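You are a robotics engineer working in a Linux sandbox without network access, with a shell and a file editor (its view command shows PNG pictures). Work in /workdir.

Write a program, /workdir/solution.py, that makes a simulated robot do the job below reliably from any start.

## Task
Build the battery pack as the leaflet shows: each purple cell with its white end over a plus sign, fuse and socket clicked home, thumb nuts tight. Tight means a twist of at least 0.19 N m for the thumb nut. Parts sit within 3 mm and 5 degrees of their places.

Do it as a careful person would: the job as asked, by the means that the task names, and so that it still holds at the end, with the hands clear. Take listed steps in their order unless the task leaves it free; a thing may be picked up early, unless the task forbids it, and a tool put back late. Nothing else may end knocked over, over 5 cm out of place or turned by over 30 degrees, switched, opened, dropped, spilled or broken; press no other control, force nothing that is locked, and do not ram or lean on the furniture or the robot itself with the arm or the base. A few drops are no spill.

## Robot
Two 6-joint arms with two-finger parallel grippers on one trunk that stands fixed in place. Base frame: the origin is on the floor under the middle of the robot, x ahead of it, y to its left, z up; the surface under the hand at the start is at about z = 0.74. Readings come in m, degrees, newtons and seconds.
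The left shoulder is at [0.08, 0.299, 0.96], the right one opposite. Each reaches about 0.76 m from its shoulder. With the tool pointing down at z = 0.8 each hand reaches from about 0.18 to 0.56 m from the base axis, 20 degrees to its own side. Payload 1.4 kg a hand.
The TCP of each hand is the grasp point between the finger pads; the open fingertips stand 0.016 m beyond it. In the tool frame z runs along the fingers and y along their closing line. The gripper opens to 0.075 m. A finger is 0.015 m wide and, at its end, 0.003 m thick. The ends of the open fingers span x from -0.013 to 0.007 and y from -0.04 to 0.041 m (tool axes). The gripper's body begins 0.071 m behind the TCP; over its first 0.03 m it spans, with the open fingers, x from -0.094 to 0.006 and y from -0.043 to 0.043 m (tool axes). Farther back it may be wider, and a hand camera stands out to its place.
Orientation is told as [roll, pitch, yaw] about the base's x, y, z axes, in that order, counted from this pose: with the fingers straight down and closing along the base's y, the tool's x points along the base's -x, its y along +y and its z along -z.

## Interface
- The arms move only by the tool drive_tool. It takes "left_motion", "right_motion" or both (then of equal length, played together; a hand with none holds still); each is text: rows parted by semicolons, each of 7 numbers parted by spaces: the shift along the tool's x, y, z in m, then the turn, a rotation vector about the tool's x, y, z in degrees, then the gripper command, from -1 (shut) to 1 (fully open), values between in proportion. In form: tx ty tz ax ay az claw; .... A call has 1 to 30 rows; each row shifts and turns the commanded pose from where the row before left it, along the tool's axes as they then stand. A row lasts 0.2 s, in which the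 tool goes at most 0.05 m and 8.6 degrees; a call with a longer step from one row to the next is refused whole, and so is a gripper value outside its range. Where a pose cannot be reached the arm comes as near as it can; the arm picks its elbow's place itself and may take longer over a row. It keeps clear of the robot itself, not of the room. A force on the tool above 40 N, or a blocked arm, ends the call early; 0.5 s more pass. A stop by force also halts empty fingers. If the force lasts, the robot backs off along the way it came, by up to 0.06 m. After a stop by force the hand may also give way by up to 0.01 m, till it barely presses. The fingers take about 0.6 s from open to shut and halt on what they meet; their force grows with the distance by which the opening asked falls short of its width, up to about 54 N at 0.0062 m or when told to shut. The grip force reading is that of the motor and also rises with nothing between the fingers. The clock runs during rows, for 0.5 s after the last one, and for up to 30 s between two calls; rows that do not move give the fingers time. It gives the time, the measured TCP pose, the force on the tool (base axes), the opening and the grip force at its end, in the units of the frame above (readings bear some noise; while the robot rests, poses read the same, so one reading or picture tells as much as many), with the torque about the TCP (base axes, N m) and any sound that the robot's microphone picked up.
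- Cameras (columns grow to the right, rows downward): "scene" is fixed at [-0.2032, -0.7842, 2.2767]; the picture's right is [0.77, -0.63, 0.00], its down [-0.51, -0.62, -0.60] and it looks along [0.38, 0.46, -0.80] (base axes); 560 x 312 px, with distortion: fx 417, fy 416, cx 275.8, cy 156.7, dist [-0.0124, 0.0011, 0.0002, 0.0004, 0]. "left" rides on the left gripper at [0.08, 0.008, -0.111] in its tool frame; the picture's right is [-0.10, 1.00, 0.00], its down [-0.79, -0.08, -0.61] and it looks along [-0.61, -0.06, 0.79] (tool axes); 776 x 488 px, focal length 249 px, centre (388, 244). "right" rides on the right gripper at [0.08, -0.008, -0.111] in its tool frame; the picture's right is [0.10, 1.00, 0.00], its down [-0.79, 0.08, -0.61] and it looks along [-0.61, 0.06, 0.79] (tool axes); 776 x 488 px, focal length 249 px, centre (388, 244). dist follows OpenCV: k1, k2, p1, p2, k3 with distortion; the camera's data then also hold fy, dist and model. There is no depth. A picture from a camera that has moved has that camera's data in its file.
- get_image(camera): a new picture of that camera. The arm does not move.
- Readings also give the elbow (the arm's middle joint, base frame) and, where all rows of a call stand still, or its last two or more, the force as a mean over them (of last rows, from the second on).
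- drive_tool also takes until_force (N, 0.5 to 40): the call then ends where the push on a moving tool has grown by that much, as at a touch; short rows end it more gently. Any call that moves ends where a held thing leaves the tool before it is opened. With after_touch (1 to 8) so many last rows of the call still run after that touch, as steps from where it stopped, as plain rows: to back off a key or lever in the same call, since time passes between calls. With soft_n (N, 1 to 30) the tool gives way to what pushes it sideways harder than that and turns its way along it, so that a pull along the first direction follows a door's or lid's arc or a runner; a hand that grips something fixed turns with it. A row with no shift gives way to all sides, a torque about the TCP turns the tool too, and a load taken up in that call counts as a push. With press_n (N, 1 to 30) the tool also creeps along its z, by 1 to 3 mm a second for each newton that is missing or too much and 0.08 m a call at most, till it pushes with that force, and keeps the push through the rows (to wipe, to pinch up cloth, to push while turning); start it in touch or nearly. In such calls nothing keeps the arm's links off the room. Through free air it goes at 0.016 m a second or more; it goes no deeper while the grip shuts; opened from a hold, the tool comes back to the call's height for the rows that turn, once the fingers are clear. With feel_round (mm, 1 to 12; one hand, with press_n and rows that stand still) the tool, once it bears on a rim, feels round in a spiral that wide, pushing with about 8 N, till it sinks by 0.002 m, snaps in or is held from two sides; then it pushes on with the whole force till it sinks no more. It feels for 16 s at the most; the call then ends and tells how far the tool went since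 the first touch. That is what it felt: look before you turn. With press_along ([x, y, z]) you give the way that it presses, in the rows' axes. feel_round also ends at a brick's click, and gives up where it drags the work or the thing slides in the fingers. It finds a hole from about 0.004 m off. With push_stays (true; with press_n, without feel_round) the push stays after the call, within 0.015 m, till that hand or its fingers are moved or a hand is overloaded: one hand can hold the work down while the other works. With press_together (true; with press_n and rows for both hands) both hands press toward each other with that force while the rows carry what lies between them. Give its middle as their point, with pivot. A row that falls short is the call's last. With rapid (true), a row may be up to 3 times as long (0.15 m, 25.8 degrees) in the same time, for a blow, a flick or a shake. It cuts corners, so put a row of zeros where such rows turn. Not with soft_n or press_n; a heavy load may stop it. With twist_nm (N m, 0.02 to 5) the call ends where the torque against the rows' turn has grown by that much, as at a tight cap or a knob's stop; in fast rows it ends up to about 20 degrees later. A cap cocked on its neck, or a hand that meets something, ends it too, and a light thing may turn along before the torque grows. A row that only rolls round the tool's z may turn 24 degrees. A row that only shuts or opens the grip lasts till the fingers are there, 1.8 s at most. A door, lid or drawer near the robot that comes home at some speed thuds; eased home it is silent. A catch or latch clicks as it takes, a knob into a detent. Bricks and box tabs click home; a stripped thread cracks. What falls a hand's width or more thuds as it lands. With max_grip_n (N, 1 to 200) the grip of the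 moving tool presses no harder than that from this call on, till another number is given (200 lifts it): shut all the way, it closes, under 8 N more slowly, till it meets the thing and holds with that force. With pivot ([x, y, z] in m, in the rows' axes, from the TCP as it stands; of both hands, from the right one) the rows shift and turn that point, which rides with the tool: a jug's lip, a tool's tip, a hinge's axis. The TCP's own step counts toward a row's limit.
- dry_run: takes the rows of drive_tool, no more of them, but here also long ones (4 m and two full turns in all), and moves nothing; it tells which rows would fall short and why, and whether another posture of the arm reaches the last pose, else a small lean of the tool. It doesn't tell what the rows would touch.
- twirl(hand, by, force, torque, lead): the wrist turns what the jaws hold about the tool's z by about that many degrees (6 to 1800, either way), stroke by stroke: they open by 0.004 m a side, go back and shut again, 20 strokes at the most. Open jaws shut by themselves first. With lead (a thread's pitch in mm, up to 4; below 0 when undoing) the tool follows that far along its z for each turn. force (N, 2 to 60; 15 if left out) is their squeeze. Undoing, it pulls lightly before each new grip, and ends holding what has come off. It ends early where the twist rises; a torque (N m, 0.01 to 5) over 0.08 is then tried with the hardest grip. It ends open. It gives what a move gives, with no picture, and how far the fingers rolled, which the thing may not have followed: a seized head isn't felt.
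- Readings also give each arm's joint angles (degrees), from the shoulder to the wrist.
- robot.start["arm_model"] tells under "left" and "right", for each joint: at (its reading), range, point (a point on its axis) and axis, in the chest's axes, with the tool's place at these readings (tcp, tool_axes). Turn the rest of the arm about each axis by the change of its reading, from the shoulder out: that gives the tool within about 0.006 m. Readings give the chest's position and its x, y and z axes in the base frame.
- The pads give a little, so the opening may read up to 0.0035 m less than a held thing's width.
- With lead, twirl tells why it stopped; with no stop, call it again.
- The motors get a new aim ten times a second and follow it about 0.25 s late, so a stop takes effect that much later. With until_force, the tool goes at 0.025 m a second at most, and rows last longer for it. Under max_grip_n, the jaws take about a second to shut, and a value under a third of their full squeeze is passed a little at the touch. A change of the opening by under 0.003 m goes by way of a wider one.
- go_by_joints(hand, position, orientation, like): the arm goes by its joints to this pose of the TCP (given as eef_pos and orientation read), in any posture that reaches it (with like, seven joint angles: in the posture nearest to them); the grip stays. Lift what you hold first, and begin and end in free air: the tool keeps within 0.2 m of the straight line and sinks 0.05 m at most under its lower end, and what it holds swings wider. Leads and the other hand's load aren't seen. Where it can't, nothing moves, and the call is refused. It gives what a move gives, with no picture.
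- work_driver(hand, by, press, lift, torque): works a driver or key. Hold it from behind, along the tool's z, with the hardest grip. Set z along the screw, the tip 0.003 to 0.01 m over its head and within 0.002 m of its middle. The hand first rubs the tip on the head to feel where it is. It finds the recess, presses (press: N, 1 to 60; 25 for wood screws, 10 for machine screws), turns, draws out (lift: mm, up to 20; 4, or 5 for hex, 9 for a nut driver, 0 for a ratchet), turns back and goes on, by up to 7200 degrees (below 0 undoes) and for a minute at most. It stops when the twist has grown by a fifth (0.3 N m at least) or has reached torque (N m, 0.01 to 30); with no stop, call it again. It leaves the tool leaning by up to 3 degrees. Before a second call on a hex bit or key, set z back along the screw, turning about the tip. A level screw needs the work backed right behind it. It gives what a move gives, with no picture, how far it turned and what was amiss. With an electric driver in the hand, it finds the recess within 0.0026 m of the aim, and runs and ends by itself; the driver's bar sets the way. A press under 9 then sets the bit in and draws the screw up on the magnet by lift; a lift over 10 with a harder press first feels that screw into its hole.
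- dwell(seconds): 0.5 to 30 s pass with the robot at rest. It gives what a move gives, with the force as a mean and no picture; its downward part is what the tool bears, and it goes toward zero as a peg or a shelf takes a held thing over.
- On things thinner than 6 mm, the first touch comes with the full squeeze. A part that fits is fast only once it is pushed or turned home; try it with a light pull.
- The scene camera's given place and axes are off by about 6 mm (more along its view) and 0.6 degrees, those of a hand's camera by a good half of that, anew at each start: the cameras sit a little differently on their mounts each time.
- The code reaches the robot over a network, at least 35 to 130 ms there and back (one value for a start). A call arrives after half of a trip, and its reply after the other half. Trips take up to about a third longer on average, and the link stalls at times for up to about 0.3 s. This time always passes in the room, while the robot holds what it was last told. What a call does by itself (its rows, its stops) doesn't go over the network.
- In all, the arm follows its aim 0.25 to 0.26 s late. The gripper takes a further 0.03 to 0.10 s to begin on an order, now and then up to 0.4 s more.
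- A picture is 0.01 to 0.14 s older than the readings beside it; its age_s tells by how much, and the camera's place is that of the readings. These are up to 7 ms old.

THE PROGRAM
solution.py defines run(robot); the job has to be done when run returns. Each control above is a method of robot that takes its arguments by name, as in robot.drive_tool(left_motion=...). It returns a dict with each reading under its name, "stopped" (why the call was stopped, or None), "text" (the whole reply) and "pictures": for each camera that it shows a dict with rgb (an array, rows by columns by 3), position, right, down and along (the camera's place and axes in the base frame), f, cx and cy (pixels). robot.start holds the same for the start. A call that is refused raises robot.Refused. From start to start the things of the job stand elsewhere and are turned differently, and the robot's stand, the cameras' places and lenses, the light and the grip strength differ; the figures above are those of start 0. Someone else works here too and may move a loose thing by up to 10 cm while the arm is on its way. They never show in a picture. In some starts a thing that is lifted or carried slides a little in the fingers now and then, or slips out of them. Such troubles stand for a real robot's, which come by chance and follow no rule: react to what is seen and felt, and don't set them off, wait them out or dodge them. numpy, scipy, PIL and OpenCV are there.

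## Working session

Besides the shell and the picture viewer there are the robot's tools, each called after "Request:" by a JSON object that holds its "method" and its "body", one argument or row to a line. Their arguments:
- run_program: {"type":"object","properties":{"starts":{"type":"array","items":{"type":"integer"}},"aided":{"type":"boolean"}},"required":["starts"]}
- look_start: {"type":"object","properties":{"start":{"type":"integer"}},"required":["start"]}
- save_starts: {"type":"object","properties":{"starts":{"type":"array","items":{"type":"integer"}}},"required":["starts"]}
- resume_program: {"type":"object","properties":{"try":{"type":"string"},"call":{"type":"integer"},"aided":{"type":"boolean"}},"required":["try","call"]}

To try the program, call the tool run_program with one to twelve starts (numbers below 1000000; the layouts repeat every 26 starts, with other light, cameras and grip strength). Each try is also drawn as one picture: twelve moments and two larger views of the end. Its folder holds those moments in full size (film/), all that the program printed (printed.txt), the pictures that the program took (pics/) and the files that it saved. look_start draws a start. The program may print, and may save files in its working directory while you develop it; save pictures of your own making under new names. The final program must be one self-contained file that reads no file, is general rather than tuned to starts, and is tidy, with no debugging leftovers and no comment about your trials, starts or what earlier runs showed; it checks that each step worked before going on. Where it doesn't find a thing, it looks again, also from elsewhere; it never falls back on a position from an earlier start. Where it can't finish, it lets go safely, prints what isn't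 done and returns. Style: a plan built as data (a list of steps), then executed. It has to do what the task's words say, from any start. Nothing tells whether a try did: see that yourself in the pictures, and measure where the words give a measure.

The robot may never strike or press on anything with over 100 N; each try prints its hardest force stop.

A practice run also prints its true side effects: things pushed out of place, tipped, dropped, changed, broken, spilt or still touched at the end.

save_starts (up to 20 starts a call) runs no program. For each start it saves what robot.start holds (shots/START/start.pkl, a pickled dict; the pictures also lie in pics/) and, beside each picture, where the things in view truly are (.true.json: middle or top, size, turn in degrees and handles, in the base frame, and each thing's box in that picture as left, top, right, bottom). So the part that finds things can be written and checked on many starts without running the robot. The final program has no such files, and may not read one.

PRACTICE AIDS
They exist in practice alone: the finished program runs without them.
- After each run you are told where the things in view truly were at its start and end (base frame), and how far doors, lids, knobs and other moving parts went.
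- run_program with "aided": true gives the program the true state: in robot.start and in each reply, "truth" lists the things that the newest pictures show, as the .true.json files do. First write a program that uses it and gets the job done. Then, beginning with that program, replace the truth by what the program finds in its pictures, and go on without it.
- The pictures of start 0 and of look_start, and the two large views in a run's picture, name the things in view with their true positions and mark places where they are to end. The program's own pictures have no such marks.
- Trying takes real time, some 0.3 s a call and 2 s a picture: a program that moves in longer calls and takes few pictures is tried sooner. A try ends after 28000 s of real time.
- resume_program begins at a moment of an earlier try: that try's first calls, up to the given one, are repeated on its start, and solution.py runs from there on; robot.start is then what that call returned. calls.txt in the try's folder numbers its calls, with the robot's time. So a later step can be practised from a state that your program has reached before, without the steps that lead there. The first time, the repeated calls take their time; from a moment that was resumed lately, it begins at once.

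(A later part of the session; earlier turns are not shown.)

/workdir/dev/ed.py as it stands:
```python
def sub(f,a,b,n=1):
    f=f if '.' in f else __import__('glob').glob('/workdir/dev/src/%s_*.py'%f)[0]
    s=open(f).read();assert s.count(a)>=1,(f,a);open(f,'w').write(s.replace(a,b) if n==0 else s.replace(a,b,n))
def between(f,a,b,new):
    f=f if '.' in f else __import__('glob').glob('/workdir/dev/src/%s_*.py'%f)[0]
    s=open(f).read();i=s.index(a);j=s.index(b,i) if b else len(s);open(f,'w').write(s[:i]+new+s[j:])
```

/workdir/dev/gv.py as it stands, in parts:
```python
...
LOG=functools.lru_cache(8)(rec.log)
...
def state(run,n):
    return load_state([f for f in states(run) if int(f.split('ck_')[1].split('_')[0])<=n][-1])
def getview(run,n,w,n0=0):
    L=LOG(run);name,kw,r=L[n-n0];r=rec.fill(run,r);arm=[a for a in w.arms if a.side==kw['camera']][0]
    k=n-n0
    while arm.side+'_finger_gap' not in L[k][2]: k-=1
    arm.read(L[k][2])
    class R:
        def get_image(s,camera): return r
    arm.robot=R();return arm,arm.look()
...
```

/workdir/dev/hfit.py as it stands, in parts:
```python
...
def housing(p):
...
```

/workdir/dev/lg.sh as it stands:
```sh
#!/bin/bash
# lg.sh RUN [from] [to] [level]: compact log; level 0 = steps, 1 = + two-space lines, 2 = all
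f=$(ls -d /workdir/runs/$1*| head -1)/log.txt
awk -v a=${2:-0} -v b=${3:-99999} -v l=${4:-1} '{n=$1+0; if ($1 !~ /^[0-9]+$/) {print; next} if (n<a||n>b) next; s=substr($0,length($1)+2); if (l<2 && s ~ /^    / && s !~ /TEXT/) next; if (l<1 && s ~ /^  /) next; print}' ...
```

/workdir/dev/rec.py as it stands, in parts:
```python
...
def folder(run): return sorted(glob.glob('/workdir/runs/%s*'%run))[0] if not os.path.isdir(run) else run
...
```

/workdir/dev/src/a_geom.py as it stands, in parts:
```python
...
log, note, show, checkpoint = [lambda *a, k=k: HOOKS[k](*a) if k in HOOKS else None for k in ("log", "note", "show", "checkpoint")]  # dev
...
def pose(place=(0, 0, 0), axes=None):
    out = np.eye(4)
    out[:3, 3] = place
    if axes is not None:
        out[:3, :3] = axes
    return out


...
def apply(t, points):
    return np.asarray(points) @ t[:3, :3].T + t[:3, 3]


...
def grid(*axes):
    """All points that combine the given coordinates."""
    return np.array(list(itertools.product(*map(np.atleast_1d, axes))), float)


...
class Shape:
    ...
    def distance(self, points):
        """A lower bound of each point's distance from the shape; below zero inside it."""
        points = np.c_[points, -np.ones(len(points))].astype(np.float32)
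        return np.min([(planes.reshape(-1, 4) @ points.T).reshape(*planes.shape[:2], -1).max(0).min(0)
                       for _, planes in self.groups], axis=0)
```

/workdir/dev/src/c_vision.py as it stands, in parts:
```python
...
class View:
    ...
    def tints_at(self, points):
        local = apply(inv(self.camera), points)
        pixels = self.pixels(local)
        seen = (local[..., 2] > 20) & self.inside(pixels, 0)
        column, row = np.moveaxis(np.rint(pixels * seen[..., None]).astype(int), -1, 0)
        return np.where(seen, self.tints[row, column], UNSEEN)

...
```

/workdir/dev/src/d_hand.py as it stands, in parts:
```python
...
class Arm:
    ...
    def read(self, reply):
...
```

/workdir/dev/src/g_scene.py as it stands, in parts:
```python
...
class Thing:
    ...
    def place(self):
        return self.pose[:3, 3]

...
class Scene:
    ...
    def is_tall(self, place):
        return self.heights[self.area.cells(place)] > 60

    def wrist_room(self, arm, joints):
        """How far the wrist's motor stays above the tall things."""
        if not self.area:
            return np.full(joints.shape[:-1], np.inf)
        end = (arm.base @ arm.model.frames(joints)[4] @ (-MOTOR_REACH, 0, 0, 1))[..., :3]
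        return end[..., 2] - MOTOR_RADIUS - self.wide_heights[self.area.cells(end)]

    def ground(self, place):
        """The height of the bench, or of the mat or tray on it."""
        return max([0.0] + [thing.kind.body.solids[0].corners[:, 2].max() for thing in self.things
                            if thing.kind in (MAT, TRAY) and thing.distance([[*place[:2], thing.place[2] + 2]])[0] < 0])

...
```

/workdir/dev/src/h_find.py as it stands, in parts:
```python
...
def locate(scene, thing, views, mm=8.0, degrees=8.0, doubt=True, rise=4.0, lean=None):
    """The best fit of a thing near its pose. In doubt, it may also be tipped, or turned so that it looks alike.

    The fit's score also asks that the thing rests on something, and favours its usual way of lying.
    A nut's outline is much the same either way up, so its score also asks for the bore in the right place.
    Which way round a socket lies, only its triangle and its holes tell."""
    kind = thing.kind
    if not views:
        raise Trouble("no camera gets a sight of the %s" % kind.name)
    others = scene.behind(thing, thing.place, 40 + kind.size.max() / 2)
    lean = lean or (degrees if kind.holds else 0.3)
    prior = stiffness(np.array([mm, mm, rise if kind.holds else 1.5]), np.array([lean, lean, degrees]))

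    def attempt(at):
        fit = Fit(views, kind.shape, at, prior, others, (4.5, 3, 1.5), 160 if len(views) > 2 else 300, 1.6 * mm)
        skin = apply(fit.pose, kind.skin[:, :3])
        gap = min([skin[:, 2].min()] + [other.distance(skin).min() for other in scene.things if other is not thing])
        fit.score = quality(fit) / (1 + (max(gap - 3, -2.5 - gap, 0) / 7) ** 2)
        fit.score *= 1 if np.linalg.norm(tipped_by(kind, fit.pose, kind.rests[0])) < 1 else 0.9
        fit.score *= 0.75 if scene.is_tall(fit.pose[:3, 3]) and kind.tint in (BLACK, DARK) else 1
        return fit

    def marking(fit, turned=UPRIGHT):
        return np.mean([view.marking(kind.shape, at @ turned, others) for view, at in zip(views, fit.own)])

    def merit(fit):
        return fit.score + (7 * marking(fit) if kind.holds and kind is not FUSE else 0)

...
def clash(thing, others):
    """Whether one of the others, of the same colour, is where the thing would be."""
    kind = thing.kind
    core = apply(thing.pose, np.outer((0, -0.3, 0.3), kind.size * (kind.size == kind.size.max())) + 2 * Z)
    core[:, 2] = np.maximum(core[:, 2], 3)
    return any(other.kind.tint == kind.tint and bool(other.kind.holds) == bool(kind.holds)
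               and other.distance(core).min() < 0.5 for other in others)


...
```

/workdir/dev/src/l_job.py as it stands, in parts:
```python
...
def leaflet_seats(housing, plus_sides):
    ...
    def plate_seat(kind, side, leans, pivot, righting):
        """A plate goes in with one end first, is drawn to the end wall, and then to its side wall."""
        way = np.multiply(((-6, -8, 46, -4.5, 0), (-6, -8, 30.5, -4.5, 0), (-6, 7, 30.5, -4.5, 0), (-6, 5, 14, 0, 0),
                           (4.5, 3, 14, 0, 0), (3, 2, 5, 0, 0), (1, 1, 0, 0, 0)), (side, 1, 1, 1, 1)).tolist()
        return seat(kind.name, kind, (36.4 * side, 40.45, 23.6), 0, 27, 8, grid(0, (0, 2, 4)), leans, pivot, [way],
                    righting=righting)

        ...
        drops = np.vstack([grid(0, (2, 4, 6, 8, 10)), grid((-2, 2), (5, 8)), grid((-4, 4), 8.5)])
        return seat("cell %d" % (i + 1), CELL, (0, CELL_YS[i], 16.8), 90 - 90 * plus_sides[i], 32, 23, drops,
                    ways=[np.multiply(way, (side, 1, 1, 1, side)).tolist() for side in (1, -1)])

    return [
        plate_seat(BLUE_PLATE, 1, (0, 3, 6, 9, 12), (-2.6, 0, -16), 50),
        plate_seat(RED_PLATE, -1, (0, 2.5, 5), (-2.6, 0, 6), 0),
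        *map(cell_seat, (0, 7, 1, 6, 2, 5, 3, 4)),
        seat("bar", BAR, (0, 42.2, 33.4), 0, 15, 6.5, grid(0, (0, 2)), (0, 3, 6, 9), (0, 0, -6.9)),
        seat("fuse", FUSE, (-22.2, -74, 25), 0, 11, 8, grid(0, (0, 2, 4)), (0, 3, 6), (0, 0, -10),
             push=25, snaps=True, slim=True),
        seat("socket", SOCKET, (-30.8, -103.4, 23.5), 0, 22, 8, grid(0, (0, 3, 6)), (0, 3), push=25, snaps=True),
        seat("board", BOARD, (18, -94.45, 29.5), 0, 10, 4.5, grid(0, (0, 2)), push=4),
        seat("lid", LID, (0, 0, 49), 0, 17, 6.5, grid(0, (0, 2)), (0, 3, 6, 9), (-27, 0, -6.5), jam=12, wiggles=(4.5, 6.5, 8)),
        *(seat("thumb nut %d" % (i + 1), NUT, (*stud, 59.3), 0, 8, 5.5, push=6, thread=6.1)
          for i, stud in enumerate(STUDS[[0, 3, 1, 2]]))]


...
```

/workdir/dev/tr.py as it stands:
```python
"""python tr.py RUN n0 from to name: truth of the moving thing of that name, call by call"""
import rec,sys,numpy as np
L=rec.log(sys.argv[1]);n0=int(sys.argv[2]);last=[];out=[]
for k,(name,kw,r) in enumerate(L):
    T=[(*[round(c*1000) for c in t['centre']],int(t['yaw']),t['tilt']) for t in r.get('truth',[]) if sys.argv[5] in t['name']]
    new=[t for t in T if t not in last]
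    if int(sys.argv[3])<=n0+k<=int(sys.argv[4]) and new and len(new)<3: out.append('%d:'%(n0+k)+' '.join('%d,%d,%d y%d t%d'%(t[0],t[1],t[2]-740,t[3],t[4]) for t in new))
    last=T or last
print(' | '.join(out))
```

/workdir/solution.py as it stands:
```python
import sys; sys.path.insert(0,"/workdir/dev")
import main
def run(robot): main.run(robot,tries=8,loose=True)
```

View /workdir/v/a.png

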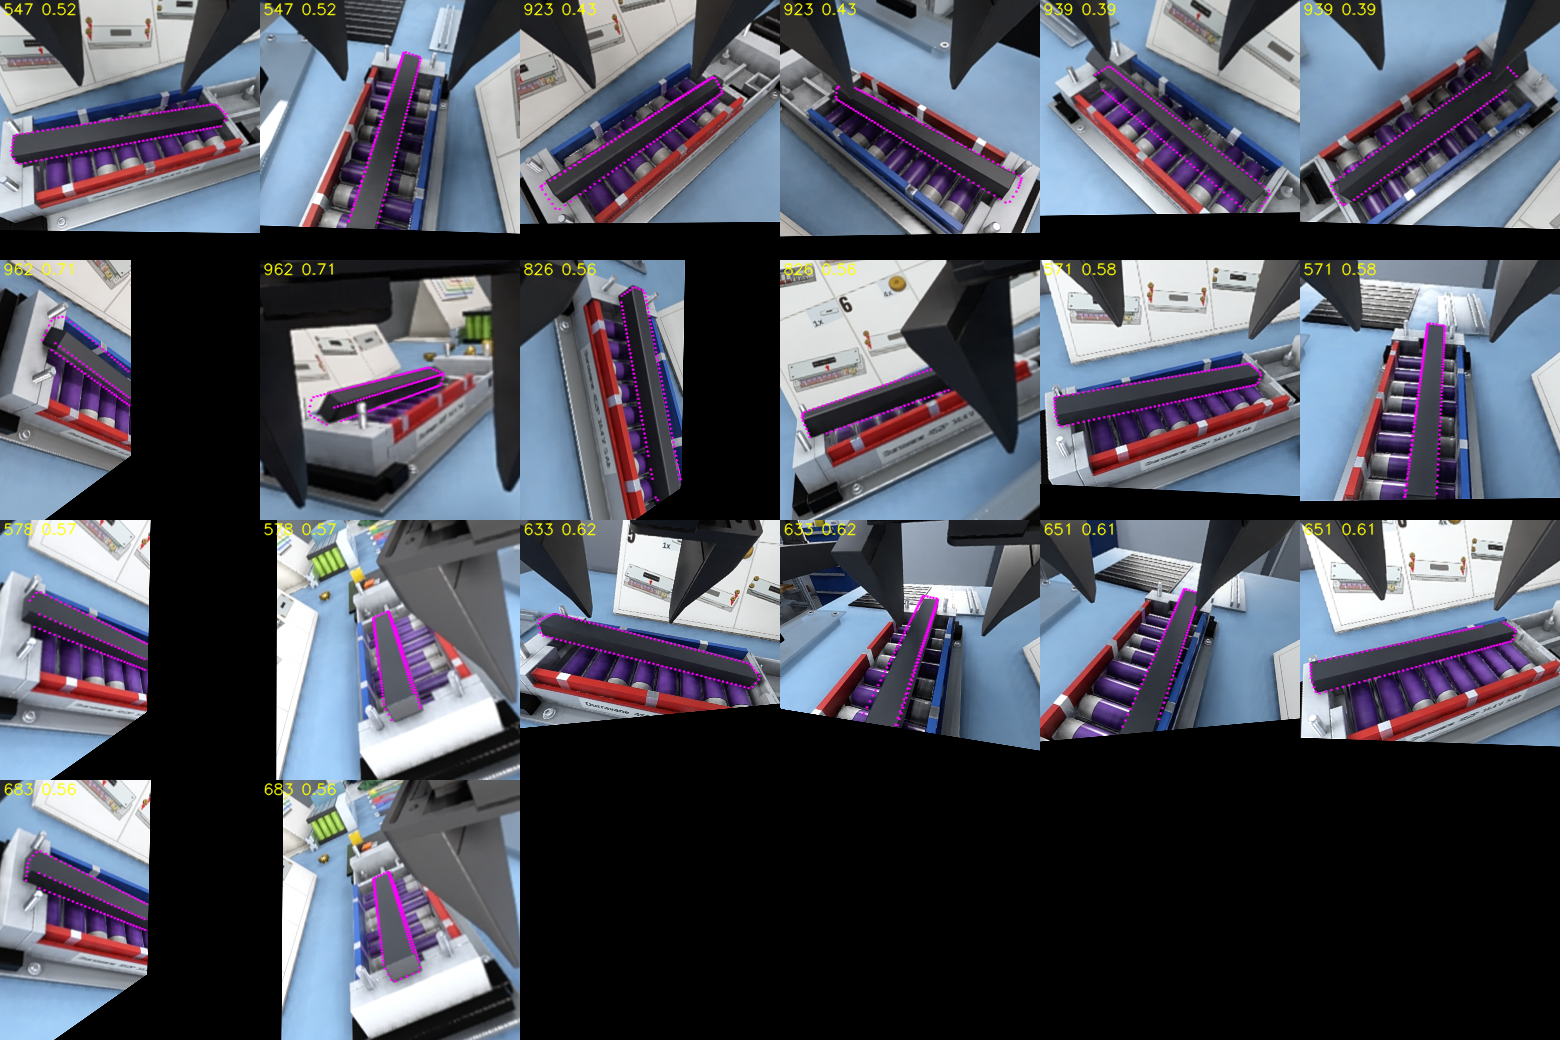

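```bash
cd /workdir/dev; python - <<'E'
from gv import *
run='041_start35';L=LOG(run);w=state(run,552)
for k in range(539,560):
    r=L[k][2]
    if 'right_eef_pos' in r: print(k,L[k][0][:5],(np.array(r['right_eef_pos'])*1000-[0,0,740]).round(),r['right_orientation'],r['right_wrist_force'],r['right_joint angles'])
print(w.housing.place)
arm,v=getview(run,552,w);cv2.imwrite('/workdir/v/a.png',v.rgb[...,::-1])
E
python tr.py 041_start35 0 539 560 bar; ls ../runs/041_start35/film
```

```text
539 drive [522. -54.  69.] [-2.9, -10.9, 92.0] [-0.2, -0.3, -1.4] [29.7, 65.3, 0.0, 42.4, 64.6, 81.8, -61.5]
540 drive [519. -53.  91.] [-3.7, -10.9, 92.7] [-2.8, -1.9, -0.1] [30.1, 62.4, 0.0, 43.1, 66.2, 82.1, -61.8]
541 drive [517. -54.  68.] [-3.3, -10.7, 92.7] [4.2, 1.5, -1.0] [30.1, 62.9, 0.0, 47.1, 62.1, 82.1, -61.7]
543 drive [517. -49.  85.] [-4.7, -2.3, 91.5] [0.7, 0.5, -1.1] [33.1, 70.6, 0.0, 29.0, 75.1, 90.5, -58.4]
544 drive [519. -48.  75.] [-5.6, -2.5, 91.3] [3.8, 1.7, 0.4] [33.1, 70.2, 0.0, 32.1, 71.7, 90.8, -58.1]
545 drive [518. -49.  84.] [-5.0, -2.1, 91.3] [-1.3, -1.1, -1.3] [33.1, 71.0, 0.0, 28.5, 75.1, 90.8, -58.1]
546 drive [520. -48.  74.] [-5.5, -2.4, 91.3] [2.3, 1.9, 2.3] [33.1, 70.7, 0.0, 31.3, 72.1, 90.9, -58.1]
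548 drive [539. -35.  94.] [-10.1, -5.2, 91.8] [-3.1, -2.5, 3.1] [33.1, 73.0, 0.0, 22.5, 73.2, 90.9, -58.2]
549 drive [524. -44.  68.] [-5.7, -2.4, 91.5] [-3.6, -1.8, 0.0] [33.2, 74.2, 0.0, 25.8, 73.8, 90.9, -58.2]
550 drive [528. -42.  84.] [-7.4, -3.3, 91.7] [-21.1, -15.2, -4.9] [33.2, 72.6, 0.0, 25.3, 74.1, 91.1, -58.3]
551 drive [522. -46.  69.] [-5.6, -2.2, 91.5] [-3.6, -2.9, 0.1] [33.2, 73.2, 0.0, 27.7, 73.3, 91.1, -58.3]
553 drive [520. -47.  55.] [-4.5, -1.7, 91.2] [-3.0, -1.5, -3.6] [33.2, 75.5, 0.0, 25.9, 73.8, 91.0, -58.0]
554 drive [528. -40.  91.] [-7.8, -3.7, 91.6] [-6.2, -3.9, -3.0] [33.4, 72.2, 0.0, 24.6, 74.6, 91.0, -58.1]
555 go_by [526. -41.  75.] [-6.6, -2.9, 91.5] [1.4, 1.5, -1.6] [33.3, 73.9, 0.0, 24.9, 74.1, 91.0, -58.0]
556 drive [404.   5.  50.] [-1.7, -2.6, 97.1] [1.6, 1.5, -0.7] [45.5, 54.4, 0.0, 68.3, 54.3, 89.0, -51.5]
557 drive [537. -33.  92.] [-10.2, -4.6, 92.3] [-1.0, -0.3, 21.4] [33.6, 72.2, 0.0, 24.6, 72.2, 91.5, -58.4]
558 drive [530. -44.  58.] [-8.6, -1.0, 92.2] [-4.0, -2.8, 0.2] [33.7, 71.6, 0.0, 33.6, 66.9, 93.6, -58.7]
559 drive [530. -44.  58.] [-8.4, -0.9, 92.2] [-3.4, -3.7, 0.3] [33.7, 72.3, 0.0, 32.2, 67.8, 93.6, -58.7]
[519.9 -72.3   2. ]
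539:520,-37,54 y-90 t6 | 540:518,-38,76 y-89 t6 | 541:516,-39,53 y-89 t6 | 543:509,-42,60 y-90 t4 | 544:518,-38,56 y-90 t4 | 545:514,-39,65 y-90 t4 | 546:517,-37,56 y-90 t4 | 548:518,-36,53 y-90 t3 | 549:518,-37,50 y-90 t3 | 550:522,-34,65 y-90 t5 | 551:518,-37,52 y-90 t3 | 553:516,-37,44 y-90 t6 | 554:523,-32,74 y-90 t9 | 555:518,-34,58 y-90 t7 | 556:430,39,62 y-84 t10 | 557:510,-37,43 y-89 t6 | 558:528,-32,44 y-88 t7 | 559:529,-32,44 y-89 t5 | 560:526,-33,43 y-90 t5
00_0s.png
01_52s.png
02_102s.png
03_208s.png
04_331s.png
05_516s.png
06_752s.png
07_928s.png
08_1148s.png
09_1496s.png
10_1846s.png
11_2223s.png
```

```bash
cd /workdir/dev; sed -n 110,200p src/g_scene.py
```

```text
        return end[..., 2] - MOTOR_RADIUS - self.wide_heights[self.area.cells(end)]

    def ground(self, place):
        """The height of the bench, or of the mat or tray on it."""
        return max([0.0] + [thing.kind.body.solids[0].corners[:, 2].max() for thing in self.things
                            if thing.kind in (MAT, TRAY) and thing.distance([[*place[:2], thing.place[2] + 2]])[0] < 0])

    def clearance(self, frames, points, skip=(), enough=15.0, floor=0.0):
        """For each frame: the room that points riding on it have, beyond what they need."""
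        frames = np.reshape(frames, (-1, 4, 4))
        world = (points[:, :3] @ frames[:, :3, :3].transpose(0, 2, 1) + frames[:, None, :3, 3]).astype(np.float32)
        ahead, high = world[..., 0], world[..., 2]
        room = np.minimum(off_stand(ahead, high), np.minimum(high - floor, ahead - TRUNK_X))
        shoulder = np.hypot(ahead - SHOULDER_X, np.abs(world[..., 1]) - SHOULDER_Y) - SHOULDER_RADIUS
        room = np.minimum(room, np.maximum(shoulder, high - SHOULDER_Z))
        if self.area:
            room = np.minimum(room, high - self.heights[self.area.cells(world)])
        room = (room - points[:, 3]).min(1, initial=enough)
        frame, point = np.nonzero((high < 75 + enough) & (room > -3)[:, None])
        world = world[frame, point]
        for thing in self.things:
            if thing not in skip:
                low, high = thing.bounds()
                near = np.flatnonzero(((world > low - enough - 8) & (world < high + enough + 8)).all(1))
                for batch in np.array_split(near, len(near) // 4000 + 1) if len(near) else ():
                    distance = thing.distance(world[batch])
                    np.minimum.at(room, frame[batch], distance - points[point[batch], 3])
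        return room

    @staticmethod
    def raised(arm, joints, height, drawn_in=0.0):
        """Joints with the tool at least at that height, and drawn in by so much; by more where the arm is too short."""
        tool = arm.tool_at(joints)
        rise = max(height - tool[2, 3], 0)
        inward = unit((arm.model.foot - tool[:3, 3]) * [1, 1, 0])
        options = arm.joints_for(np.array([shift(*rise * (Z + k * inward) + drawn_in * inward) @ tool
                                           for k in (0, 0.15, 0.3, 0.6)]))
        return arm.model.clip(options[np.argmax(np.minimum(arm.model.slack(options), 1))])

    def way(self, arm, goal, points, skip=()):
        """Joint waypoints to the goal that keep the points clear of all things, also of unseen parts.

        A route is a height, and how far the arm is drawn in on leaving and on arriving; the lowest and straightest
        one with room enough is taken. It may begin in a tight spot, but then gets no tighter."""
        def lifted(joints, height, drawn_in):
            """From an end of the way up to the route; by the stand, this goes forward first."""
            low = arm.tool_at(joints)[2, 3]
            out = min(drawn_in, 0)
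            steps = [(0, 0), *((z, out) for z in np.arange(low, height, 25)), (height, out), (height, drawn_in)]
            return [self.raised(arm, joints, *step) for step in steps]

        def room_on(waypoints, may_begin_tight):
            """The least room on a route. What it lacks at its ends is not counted near these."""
            path = np.vstack([np.linspace(a, b, int(np.abs(b - a).max() / 1.5) + 1)
                              for a, b in zip(waypoints, waypoints[1:])] + [goal])
            tools, wrist = arm.tool_at(path), self.wrist_room(arm, path)
            rooms = np.min([self.clearance(tools, points, skip, floor=TALLEST_PART - BERTH),
                            wrist + BERTH - min(wrist[0], wrist[-1], BERTH), stand_room(arm, path) + 2], 0)
            least = rooms.min()
            if least < 0 and may_begin_tight:
                least = max(least, min(rooms[np.argmax(rooms >= 0):].min(), least - rooms[0] + 1))
            nearness = np.clip(1.5 - np.linalg.norm(tools[:, None, :3, 3] - tools[[0, -1], :3, 3], axis=2) / 40, 0, 1)
            grace = (nearness * np.maximum(BERTH - rooms[[0, -1]], 0)).max(1)
            return least if least < 0 else max((rooms + grace).min(), 0)

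        straight = [(height, 0, 0) for height in (0, 55, 70, 85, 100, 120, 145, 180, 220, 280) if height >= self.cruise]
        bent = [(height, *bend) for bend in ((50, 50), (0, 70), (70, 0), (120, 120), (-30, -30), (0, -80), (-80, 0))
                for height in (90, 145, 220, 280) if height >= self.cruise]
        most, best = -np.inf, None
        for height, leaving, arriving in straight + bent:
            waypoints = np.array(lifted(arm.goal, height, leaving) + lifted(goal, height, arriving)[::-1] + [goal])
            room = room_on(waypoints, height >= 90)
            if room > most + 2 * (most >= 0):
                most, best = room, waypoints
            if room > BERTH - 0.5 or most >= 7 and (height, leaving, arriving) == straight[-1]:
                break
        if most < 0:
            raise Blocked("there is no free way for the %s arm" % arm.side)
        return best

    def viewpoints(self, arm, target, spots):
        """Free joint poses in which the target lies at one of the spots of the tool's frame."""
        bearing = heading(target - arm.model.foot)
        turns = np.array([tool_pose(target, bearing + yaw, forward)
                          for yaw in range(-100, 101, 20) for forward in (-32, -15, 0, 15, 30, 42, 54)])
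        tools = np.concatenate([turns @ shift(*-np.array(spot, float)) for spot in spots])
        joints = arm.joints_for(tools)
        good = np.flatnonzero((arm.model.slack(joints) > 5) & (self.wrist_room(arm, joints) > 5) & (stand_room(arm, joints) > 10)
                              & (behind_stand((tools @ arm.mount)[:, :3, 3], target) < -10))
        good = good[self.clearance(tools[good], hand_points(FULL_GAP), floor=TALLEST_PART - 18) >= 14]
        return joints[good], tools[good] @ arm.mount
```

```bash
cd /workdir/dev; cp -r src src_v9; python - <<'E'
from ed import *
sub('l','''    return [
        plate_seat(BLUE_PLATE''','''    def bar_seat():
        """The bar goes with one end into the deeper notch, is drawn to that notch's back, and then laid level."""
        way = [(0, -4, 25, -2.5, 0), (0, -4, 9, -2.5, 0), (2.5, -4, 9, -2.5, 0), (-2.5, -4, 9, -2.5, 0),
               (0, 5, 9, -2.5, 0), (0, 3, 4, 0, 0), (0, 0.5, 0, 0, 0)]
        return seat("bar", BAR, (0, 42.2, 33.4), 0, 15, 6.5, grid(0, (0, 2)), (0, 3, 6, 9), (0, 0, -6.9), [way])

    return [
        plate_seat(BLUE_PLATE''')
sub('l','''        seat("bar", BAR, (0, 42.2, 33.4), 0, 15, 6.5, grid(0, (0, 2)), (0, 3, 6, 9), (0, 0, -6.9)),
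''','''        bar_seat(),
''')
sub('g','''    def wrist_room(''','''    def is_dark(self, place):
        """Whether a place is at the mat or the tray, whose ribs and edges look like those of a dark part."""
        return any(thing.kind in (MAT, TRAY) and thing.distance([[*place[:2], 3]])[0] < 6 for thing in self.things)

    def wrist_room(''')
sub('h','''        fit.score *= 0.75 if scene.is_tall(fit.pose[:3, 3]) and kind.tint in (BLACK, DARK) else 1
        return fit
''','''        fit.score *= 0.75 if scene.is_tall(fit.pose[:3, 3]) and kind.tint in (BLACK, DARK) else 1
        if kind is BAR:
            tints = np.array([view.tints_at(apply(at, grid(0, range(-90, 91, 10), 0))) for view, at in zip(views, fit.own)])
            darkness = np.isin(tints, (DARK, BLACK)).sum() / max((tints != UNSEEN).sum(), 1)
            fit.score *= min(0.45 + darkness, 0.7 if scene.is_dark(fit.pose[:3, 3]) else 1)
            note("     dark", darkness, fit.score)  # dev
        return fit
''')
sub('h','''    A nut's outline''','''    The bar has nothing but its outline, so it must also be dark inside, and is doubted on dark ground.
    A nut's outline''')
sub('h','''    return any(other.kind.tint == kind.tint and bool(other.kind.holds) == bool(kind.holds)
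''','''    tints = (BLACK, DARK) if kind is BAR else (kind.tint,)
    return any(other.kind.tint in tints and bool(other.kind.holds) == bool(kind.holds)
''')
E
grep -n "def note\|def log" -A4 src/a_geom.py wrap.py | head -30
cat > b6.py <<'E'
"""darkness of the true bar in all match/seat/hover views of run 041"""
from gv import *
import h_find
for s in (29,31,32,33,34,35):
    run='041_start%d'%s;L=LOG(run);out=[]
    lines=open(folder(run)+'/log.txt').read().split('\n')
    n0=[int(l.split()[0]) for l in lines if '===== bar' in l][0]
    w=state(run,n0);bar=[t for t in w.scene.things if t.kind is BAR][0]
    n1=[int(l.split()[0]) for l in lines if 'move bar' in l][0]
    for k in range(n1-6,n1+4):
        if L[k][0]=='get_image':
            arm,v=getview(run,k,w);f=locate(w.scene,bar,[v],4,4,False,1,.4)
            t=v.tints_at(apply(f.pose,grid(0,range(-90,91,10),0)));out.append('%.2f/%.2f'%(np.isin(t,(DARK,BLACK)).sum()/max((t!=UNSEEN).sum(),1),f.score))
    n2=[int(l.split()[0]) for l in lines if '===== fuse' in l]
    if n2:
        w=state(run,n2[0]);bar=[t for t in w.scene.things if t.kind is BAR][0];out.append('seat')
        for k in range(n2[0]-7,n2[0]+1):
            if L[k][0]=='get_image':
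                arm,v=getview(run,k,w);f=locate(w.scene,bar,[v],2,2,False,1,.4)
                t=v.tints_at(apply(f.pose,grid(0,range(-90,91,10),0)));out.append('%.2f/%.2f'%(np.isin(t,(DARK,BLACK)).sum()/max((t!=UNSEEN).sum(),1),f.score))
    print(s,*out,w.scene.is_dark(bar.place))
E
python b6.py 2>&1 | tail -8
```

```text
wrap.py:39:    def log(*a): out.write('%d %s\n'%(robot.n,fmt(a)));out.flush()
wrap.py-40-    def show(label,view,centre,half,fits):
wrap.py-41-        im,proj=crop(view,np.array(centre,float),half,400)
wrap.py-42-        for k,(e,at) in enumerate(fits):
wrap.py-43-            if len(e.points):
29 0.78/0.76 1.00/0.86 1.00/0.85 1.00/0.76 False
31 0.00/0.18 1.00/0.63 0.00/0.00 1.00/0.93 seat 0.63/0.31 0.38/0.30 1.00/0.53 1.00/0.47 False
32 0.53/0.70 0.78/0.71 1.00/0.72 1.00/0.64 0.37/0.69 seat 0.21/0.23 1.00/0.48 1.00/0.53 0.24/0.18 False
33 0.00/0.00 1.00/0.77 0.00/0.00 1.00/0.95 seat 0.89/0.30 1.00/0.38 1.00/0.53 1.00/0.55 False
34 1.00/0.63 1.00/0.70 0.83/0.81 1.00/0.84 seat 1.00/0.32 1.00/0.26 1.00/0.49 1.00/0.42 False
35 1.00/0.77 1.00/0.90 1.00/0.90 1.00/0.91 seat 1.00/0.43 1.00/0.48 1.00/0.70 1.00/0.30 False
```

```bash
cd /workdir/dev; python b5.py 2>&1 | grep found | cut -c1-170; grep "TROUBLE\|=====" ../runs/041_start34/log.txt | cut -c1-60 | tail -14; n=$(grep "===== socket" ../runs/041_start34/log.txt | cut -d' ' -f1); m=$(grep "set down as" ../runs/041_start34/log.txt | cut -d' ' -f1);  W=140 ./lg.sh 041_start34 $n $m 2 | grep -v "housing\|audit\|settle" | tail -32
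```

```text
041_start29 547 truth [2. 4. 7.] 89.0 5 found 0.52 [ 1.  3.  8.  5. 12. -0.] 7.3s
041_start29 923 truth [-4.  4. 10.] 90.0 90 found 0.43 [ -5.   8.  10.   5. -32.  -1.] 8.6s
041_start29 939 truth [ 2.  7. 11.] 91.0 56 found 0.34 [ 0.  0.  0.  0. -0.  0.] 8.6s
041_start29 962 truth [ 2.  7. 11.] 91.0 56 found 0.71 [  6.   7.  10.   4. -18.  -2.] 4.3s
041_start29 826 truth [-4.  4. 10.] 90.0 90 found 0.56 [  2.   5.   7.   5. -87.  -4.] 4.9s
041_start35 571 truth [8. 8. 7.] -90.0 5 found 0.58 [8. 9. 8. 5. 5. 0.] 7.8s
041_start35 578 truth [8. 8. 7.] -90.0 5 found 0.57 [ 9.  4.  6.  5. -0.  0.] 6.9s
041_start35 633 truth [8. 8. 7.] -90.0 5 found 0.62 [ 6.  8.  9.  6. 10.  1.] 4.5s
041_start35 651 truth [18.  8.  7.] -87.0 5 found 0.61 [19.  9.  7.  5.  7.  3.] 4.2s
041_start35 683 truth [ 2. 11.  7.] -90.0 5 found 0.56 [ 3.  8.  6.  5. -0.  0.] 0.4s
423 ===== cell 5 t 1096 cpu 75
449 ===== bar t 1153 cpu 78
493 ===== fuse t 1257 cpu 89
569 ===== socket t 1458 cpu 113
591 TROUBLE the socket can't be set down as it is held
652 ===== board t 1670 cpu 124
687 ===== lid t 1796 cpu 132
734 ===== thumb nut 1 t 1918 cpu 136
764 ===== thumb nut 2 t 2044 cpu 139
775 TROUBLE the right arm was stopped on its way: stopped in
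1000 TROUBLE the thumb nut 2 does not go in
1035 ===== thumb nut 3 t 3440 cpu 257
1069 ===== thumb nut 4 t 3540 cpu 260
1107 ===== end t 3710 cpu 268
569 seat 0.53 0.56 miss 0.66 0.91 [-0.1 -0.5 -0.8 -0.4 0.2 0.2]
569 match fuse 0.53 -> [0.59, 0.3, 0.0, 0.24, 0.36, 0.38, 0.0, 0.6, 0.25, 0.54] [0.6 -1.3 -0.3 -1.1 4.3 -177.5]
569 seat 0.60 miss 2.65 0.59 [-0.1 -1.7 -0.3 -3.1 0.2 0.6]
569 truth (([446., -257., 27]), 90.0, 0) seat [449.7 -255.8 27 ]
569 ===== socket t 1458 cpu 113
575 marks 0.78 [13, 2, -6, 1] 3
575 match socket 0.80 -> [0.78] [-5.3 3.1 3.3 -174.3 -41.2 0 ]
575 plan first 2.34 last 0.24 direct 7.22
575 move socket [625 -574 16] right w 16.00 open 30.00 skew 0 cost 3.16 joints [-32 75 21 52 -28 -38] direct
578 marks 0.91 [9, 5, 0, 0] 1
578 hover 0.91 0.91 139 [2.1 0.7 1.2 0 0 0.6]
583 down [-0.4 0.1 2.3 -0.2 -0.1 0.3] [-0.7 -0.4 0.1]
584 gap 14.50 of 16.00
585 ways [0.800000011920929] 0
588 held [0.51, 0.51, 0.51, 0.58, 0.51, 0.58, 0.51] 0 88 [1.2 0 -1.4 0.1 -0.2 -0.1] [0.6 0.1 -0.3 0.1 -0.1 -0.1] gap 14.50
588 line-up 2.98 0.26 release [0 0 0 0 0 -0] 24.00
591 held [0.5, 0.5, 0.49, 0.5, 0.78, 0.57, 0.57] 4 83 [4 0 0.6 0 16.6 0 ] [4.6 -0.1 -0.6 -0.1 16.6 0 ] gap 14.50
591 TROUBLE the socket can't be set down as it is held
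```

```bash
cd /workdir/dev; cat build.py; ls; wc -l src/*
```

```text
"""python build.py [out]: concatenates src/a..l without the dev lines"""
import glob,re,sys
HEAD='''"""Builds the battery pack of the leaflet.

The hand cameras first survey the bench; their sightings of the housing calibrate both arms. Each part is then found
by fitting its shape to the pictures. The plan is a list of seats in the leaflet's order. For each, a grasp is chosen
(by way of a spare place if one grasp can't do it), the part is measured in the fingers, put in, and checked.
"""
'''
parts=[]
for f in sorted(glob.glob('/workdir/dev/src/?_*.py')):
    parts.append(''.join(l for l in open(f) if not l.rstrip().endswith('# dev')).strip('\n'))
s=HEAD+'\n'+'\n\n\n'.join(parts)+'\n'
s=re.sub(r'\n{4,}','\n\n\n',s)
open(sys.argv[1] if len(sys.argv)>1 else '/workdir/solution.py','w').write(s)
print(len(s.split('\n')),'lines; longest',max(map(len,s.split('\n'))))
__pycache__
b1.py
b2.py
b3.py
b4.py
b5.py
b6.py
ba.py
build.py
c0.py
c2.py
cl.py
d1.py
d2.py
d5.py
dv.py
e.py
e1.py
e2.py
e3.py
e4.py
ed.py
f1.py
f2.py
f3.py
f4.py
f5.py
f6.py
f7.py
f8.py
fe.py
ffit.py
fit1.py
fit2.py
fixba.py
ftri.py
gr.py
gv.py
h.pkl
h2.pkl
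h2.py
hfit.py
hu.py
hu1.py
hu2.py
hu3.py
hu4.py
hu5.py
hu6.py
ins.py
j1.py
j2.py
j3.py
jd.pkl
kin.py
lg.sh
lib0.py
look.py
m.py
main.py
me.py
me2.py
me3.py
mo.py
mont.py
n1.py
n2.py
n3.py
ortho.py
p1.py
p2.py
p3.py
pm.py
pp.py
pp2.py
q.py
q1.py
q2.py
q3.py
q4.py
q5.py
q6.py
q7.py
q8.py
q9.py
rec.py
resume.json
rp.py
rs.py
s1.py
s2.py
sh.py
sl.py
src
src_v1
src_v2
src_v3
src_v4
src_v5
src_v6
src_v7
src_v8
src_v9
stub.sh
sw.pkl
sweep.py
t1.py
t2.py
t3.py
t4.py
t5.py
t6.py
t7.py
t8.py
t9.py
tf.py
tomo.py
tr.py
tt.py
wrap.py
x1.py
x2.py
x3.py
x4.py
y1.py
y2.py
y3.py
y4.py
y5.py
y6.py
z1.py
z2.py
z3.py
z4.py
z5.py
z6.py
z7.py
      0 src/__pycache__
    219 src/a_geom.py
     86 src/b_arm.py
    362 src/c_vision.py
    213 src/d_hand.py
    208 src/e_parts.py
    146 src/f_calib.py
    204 src/g_scene.py
    253 src/h_find.py
    152 src/i_survey.py
    422 src/j_plan.py
    626 src/k_handle.py
    297 src/l_job.py
   3188 totalwc: src/__pycache__: Is a directory
```

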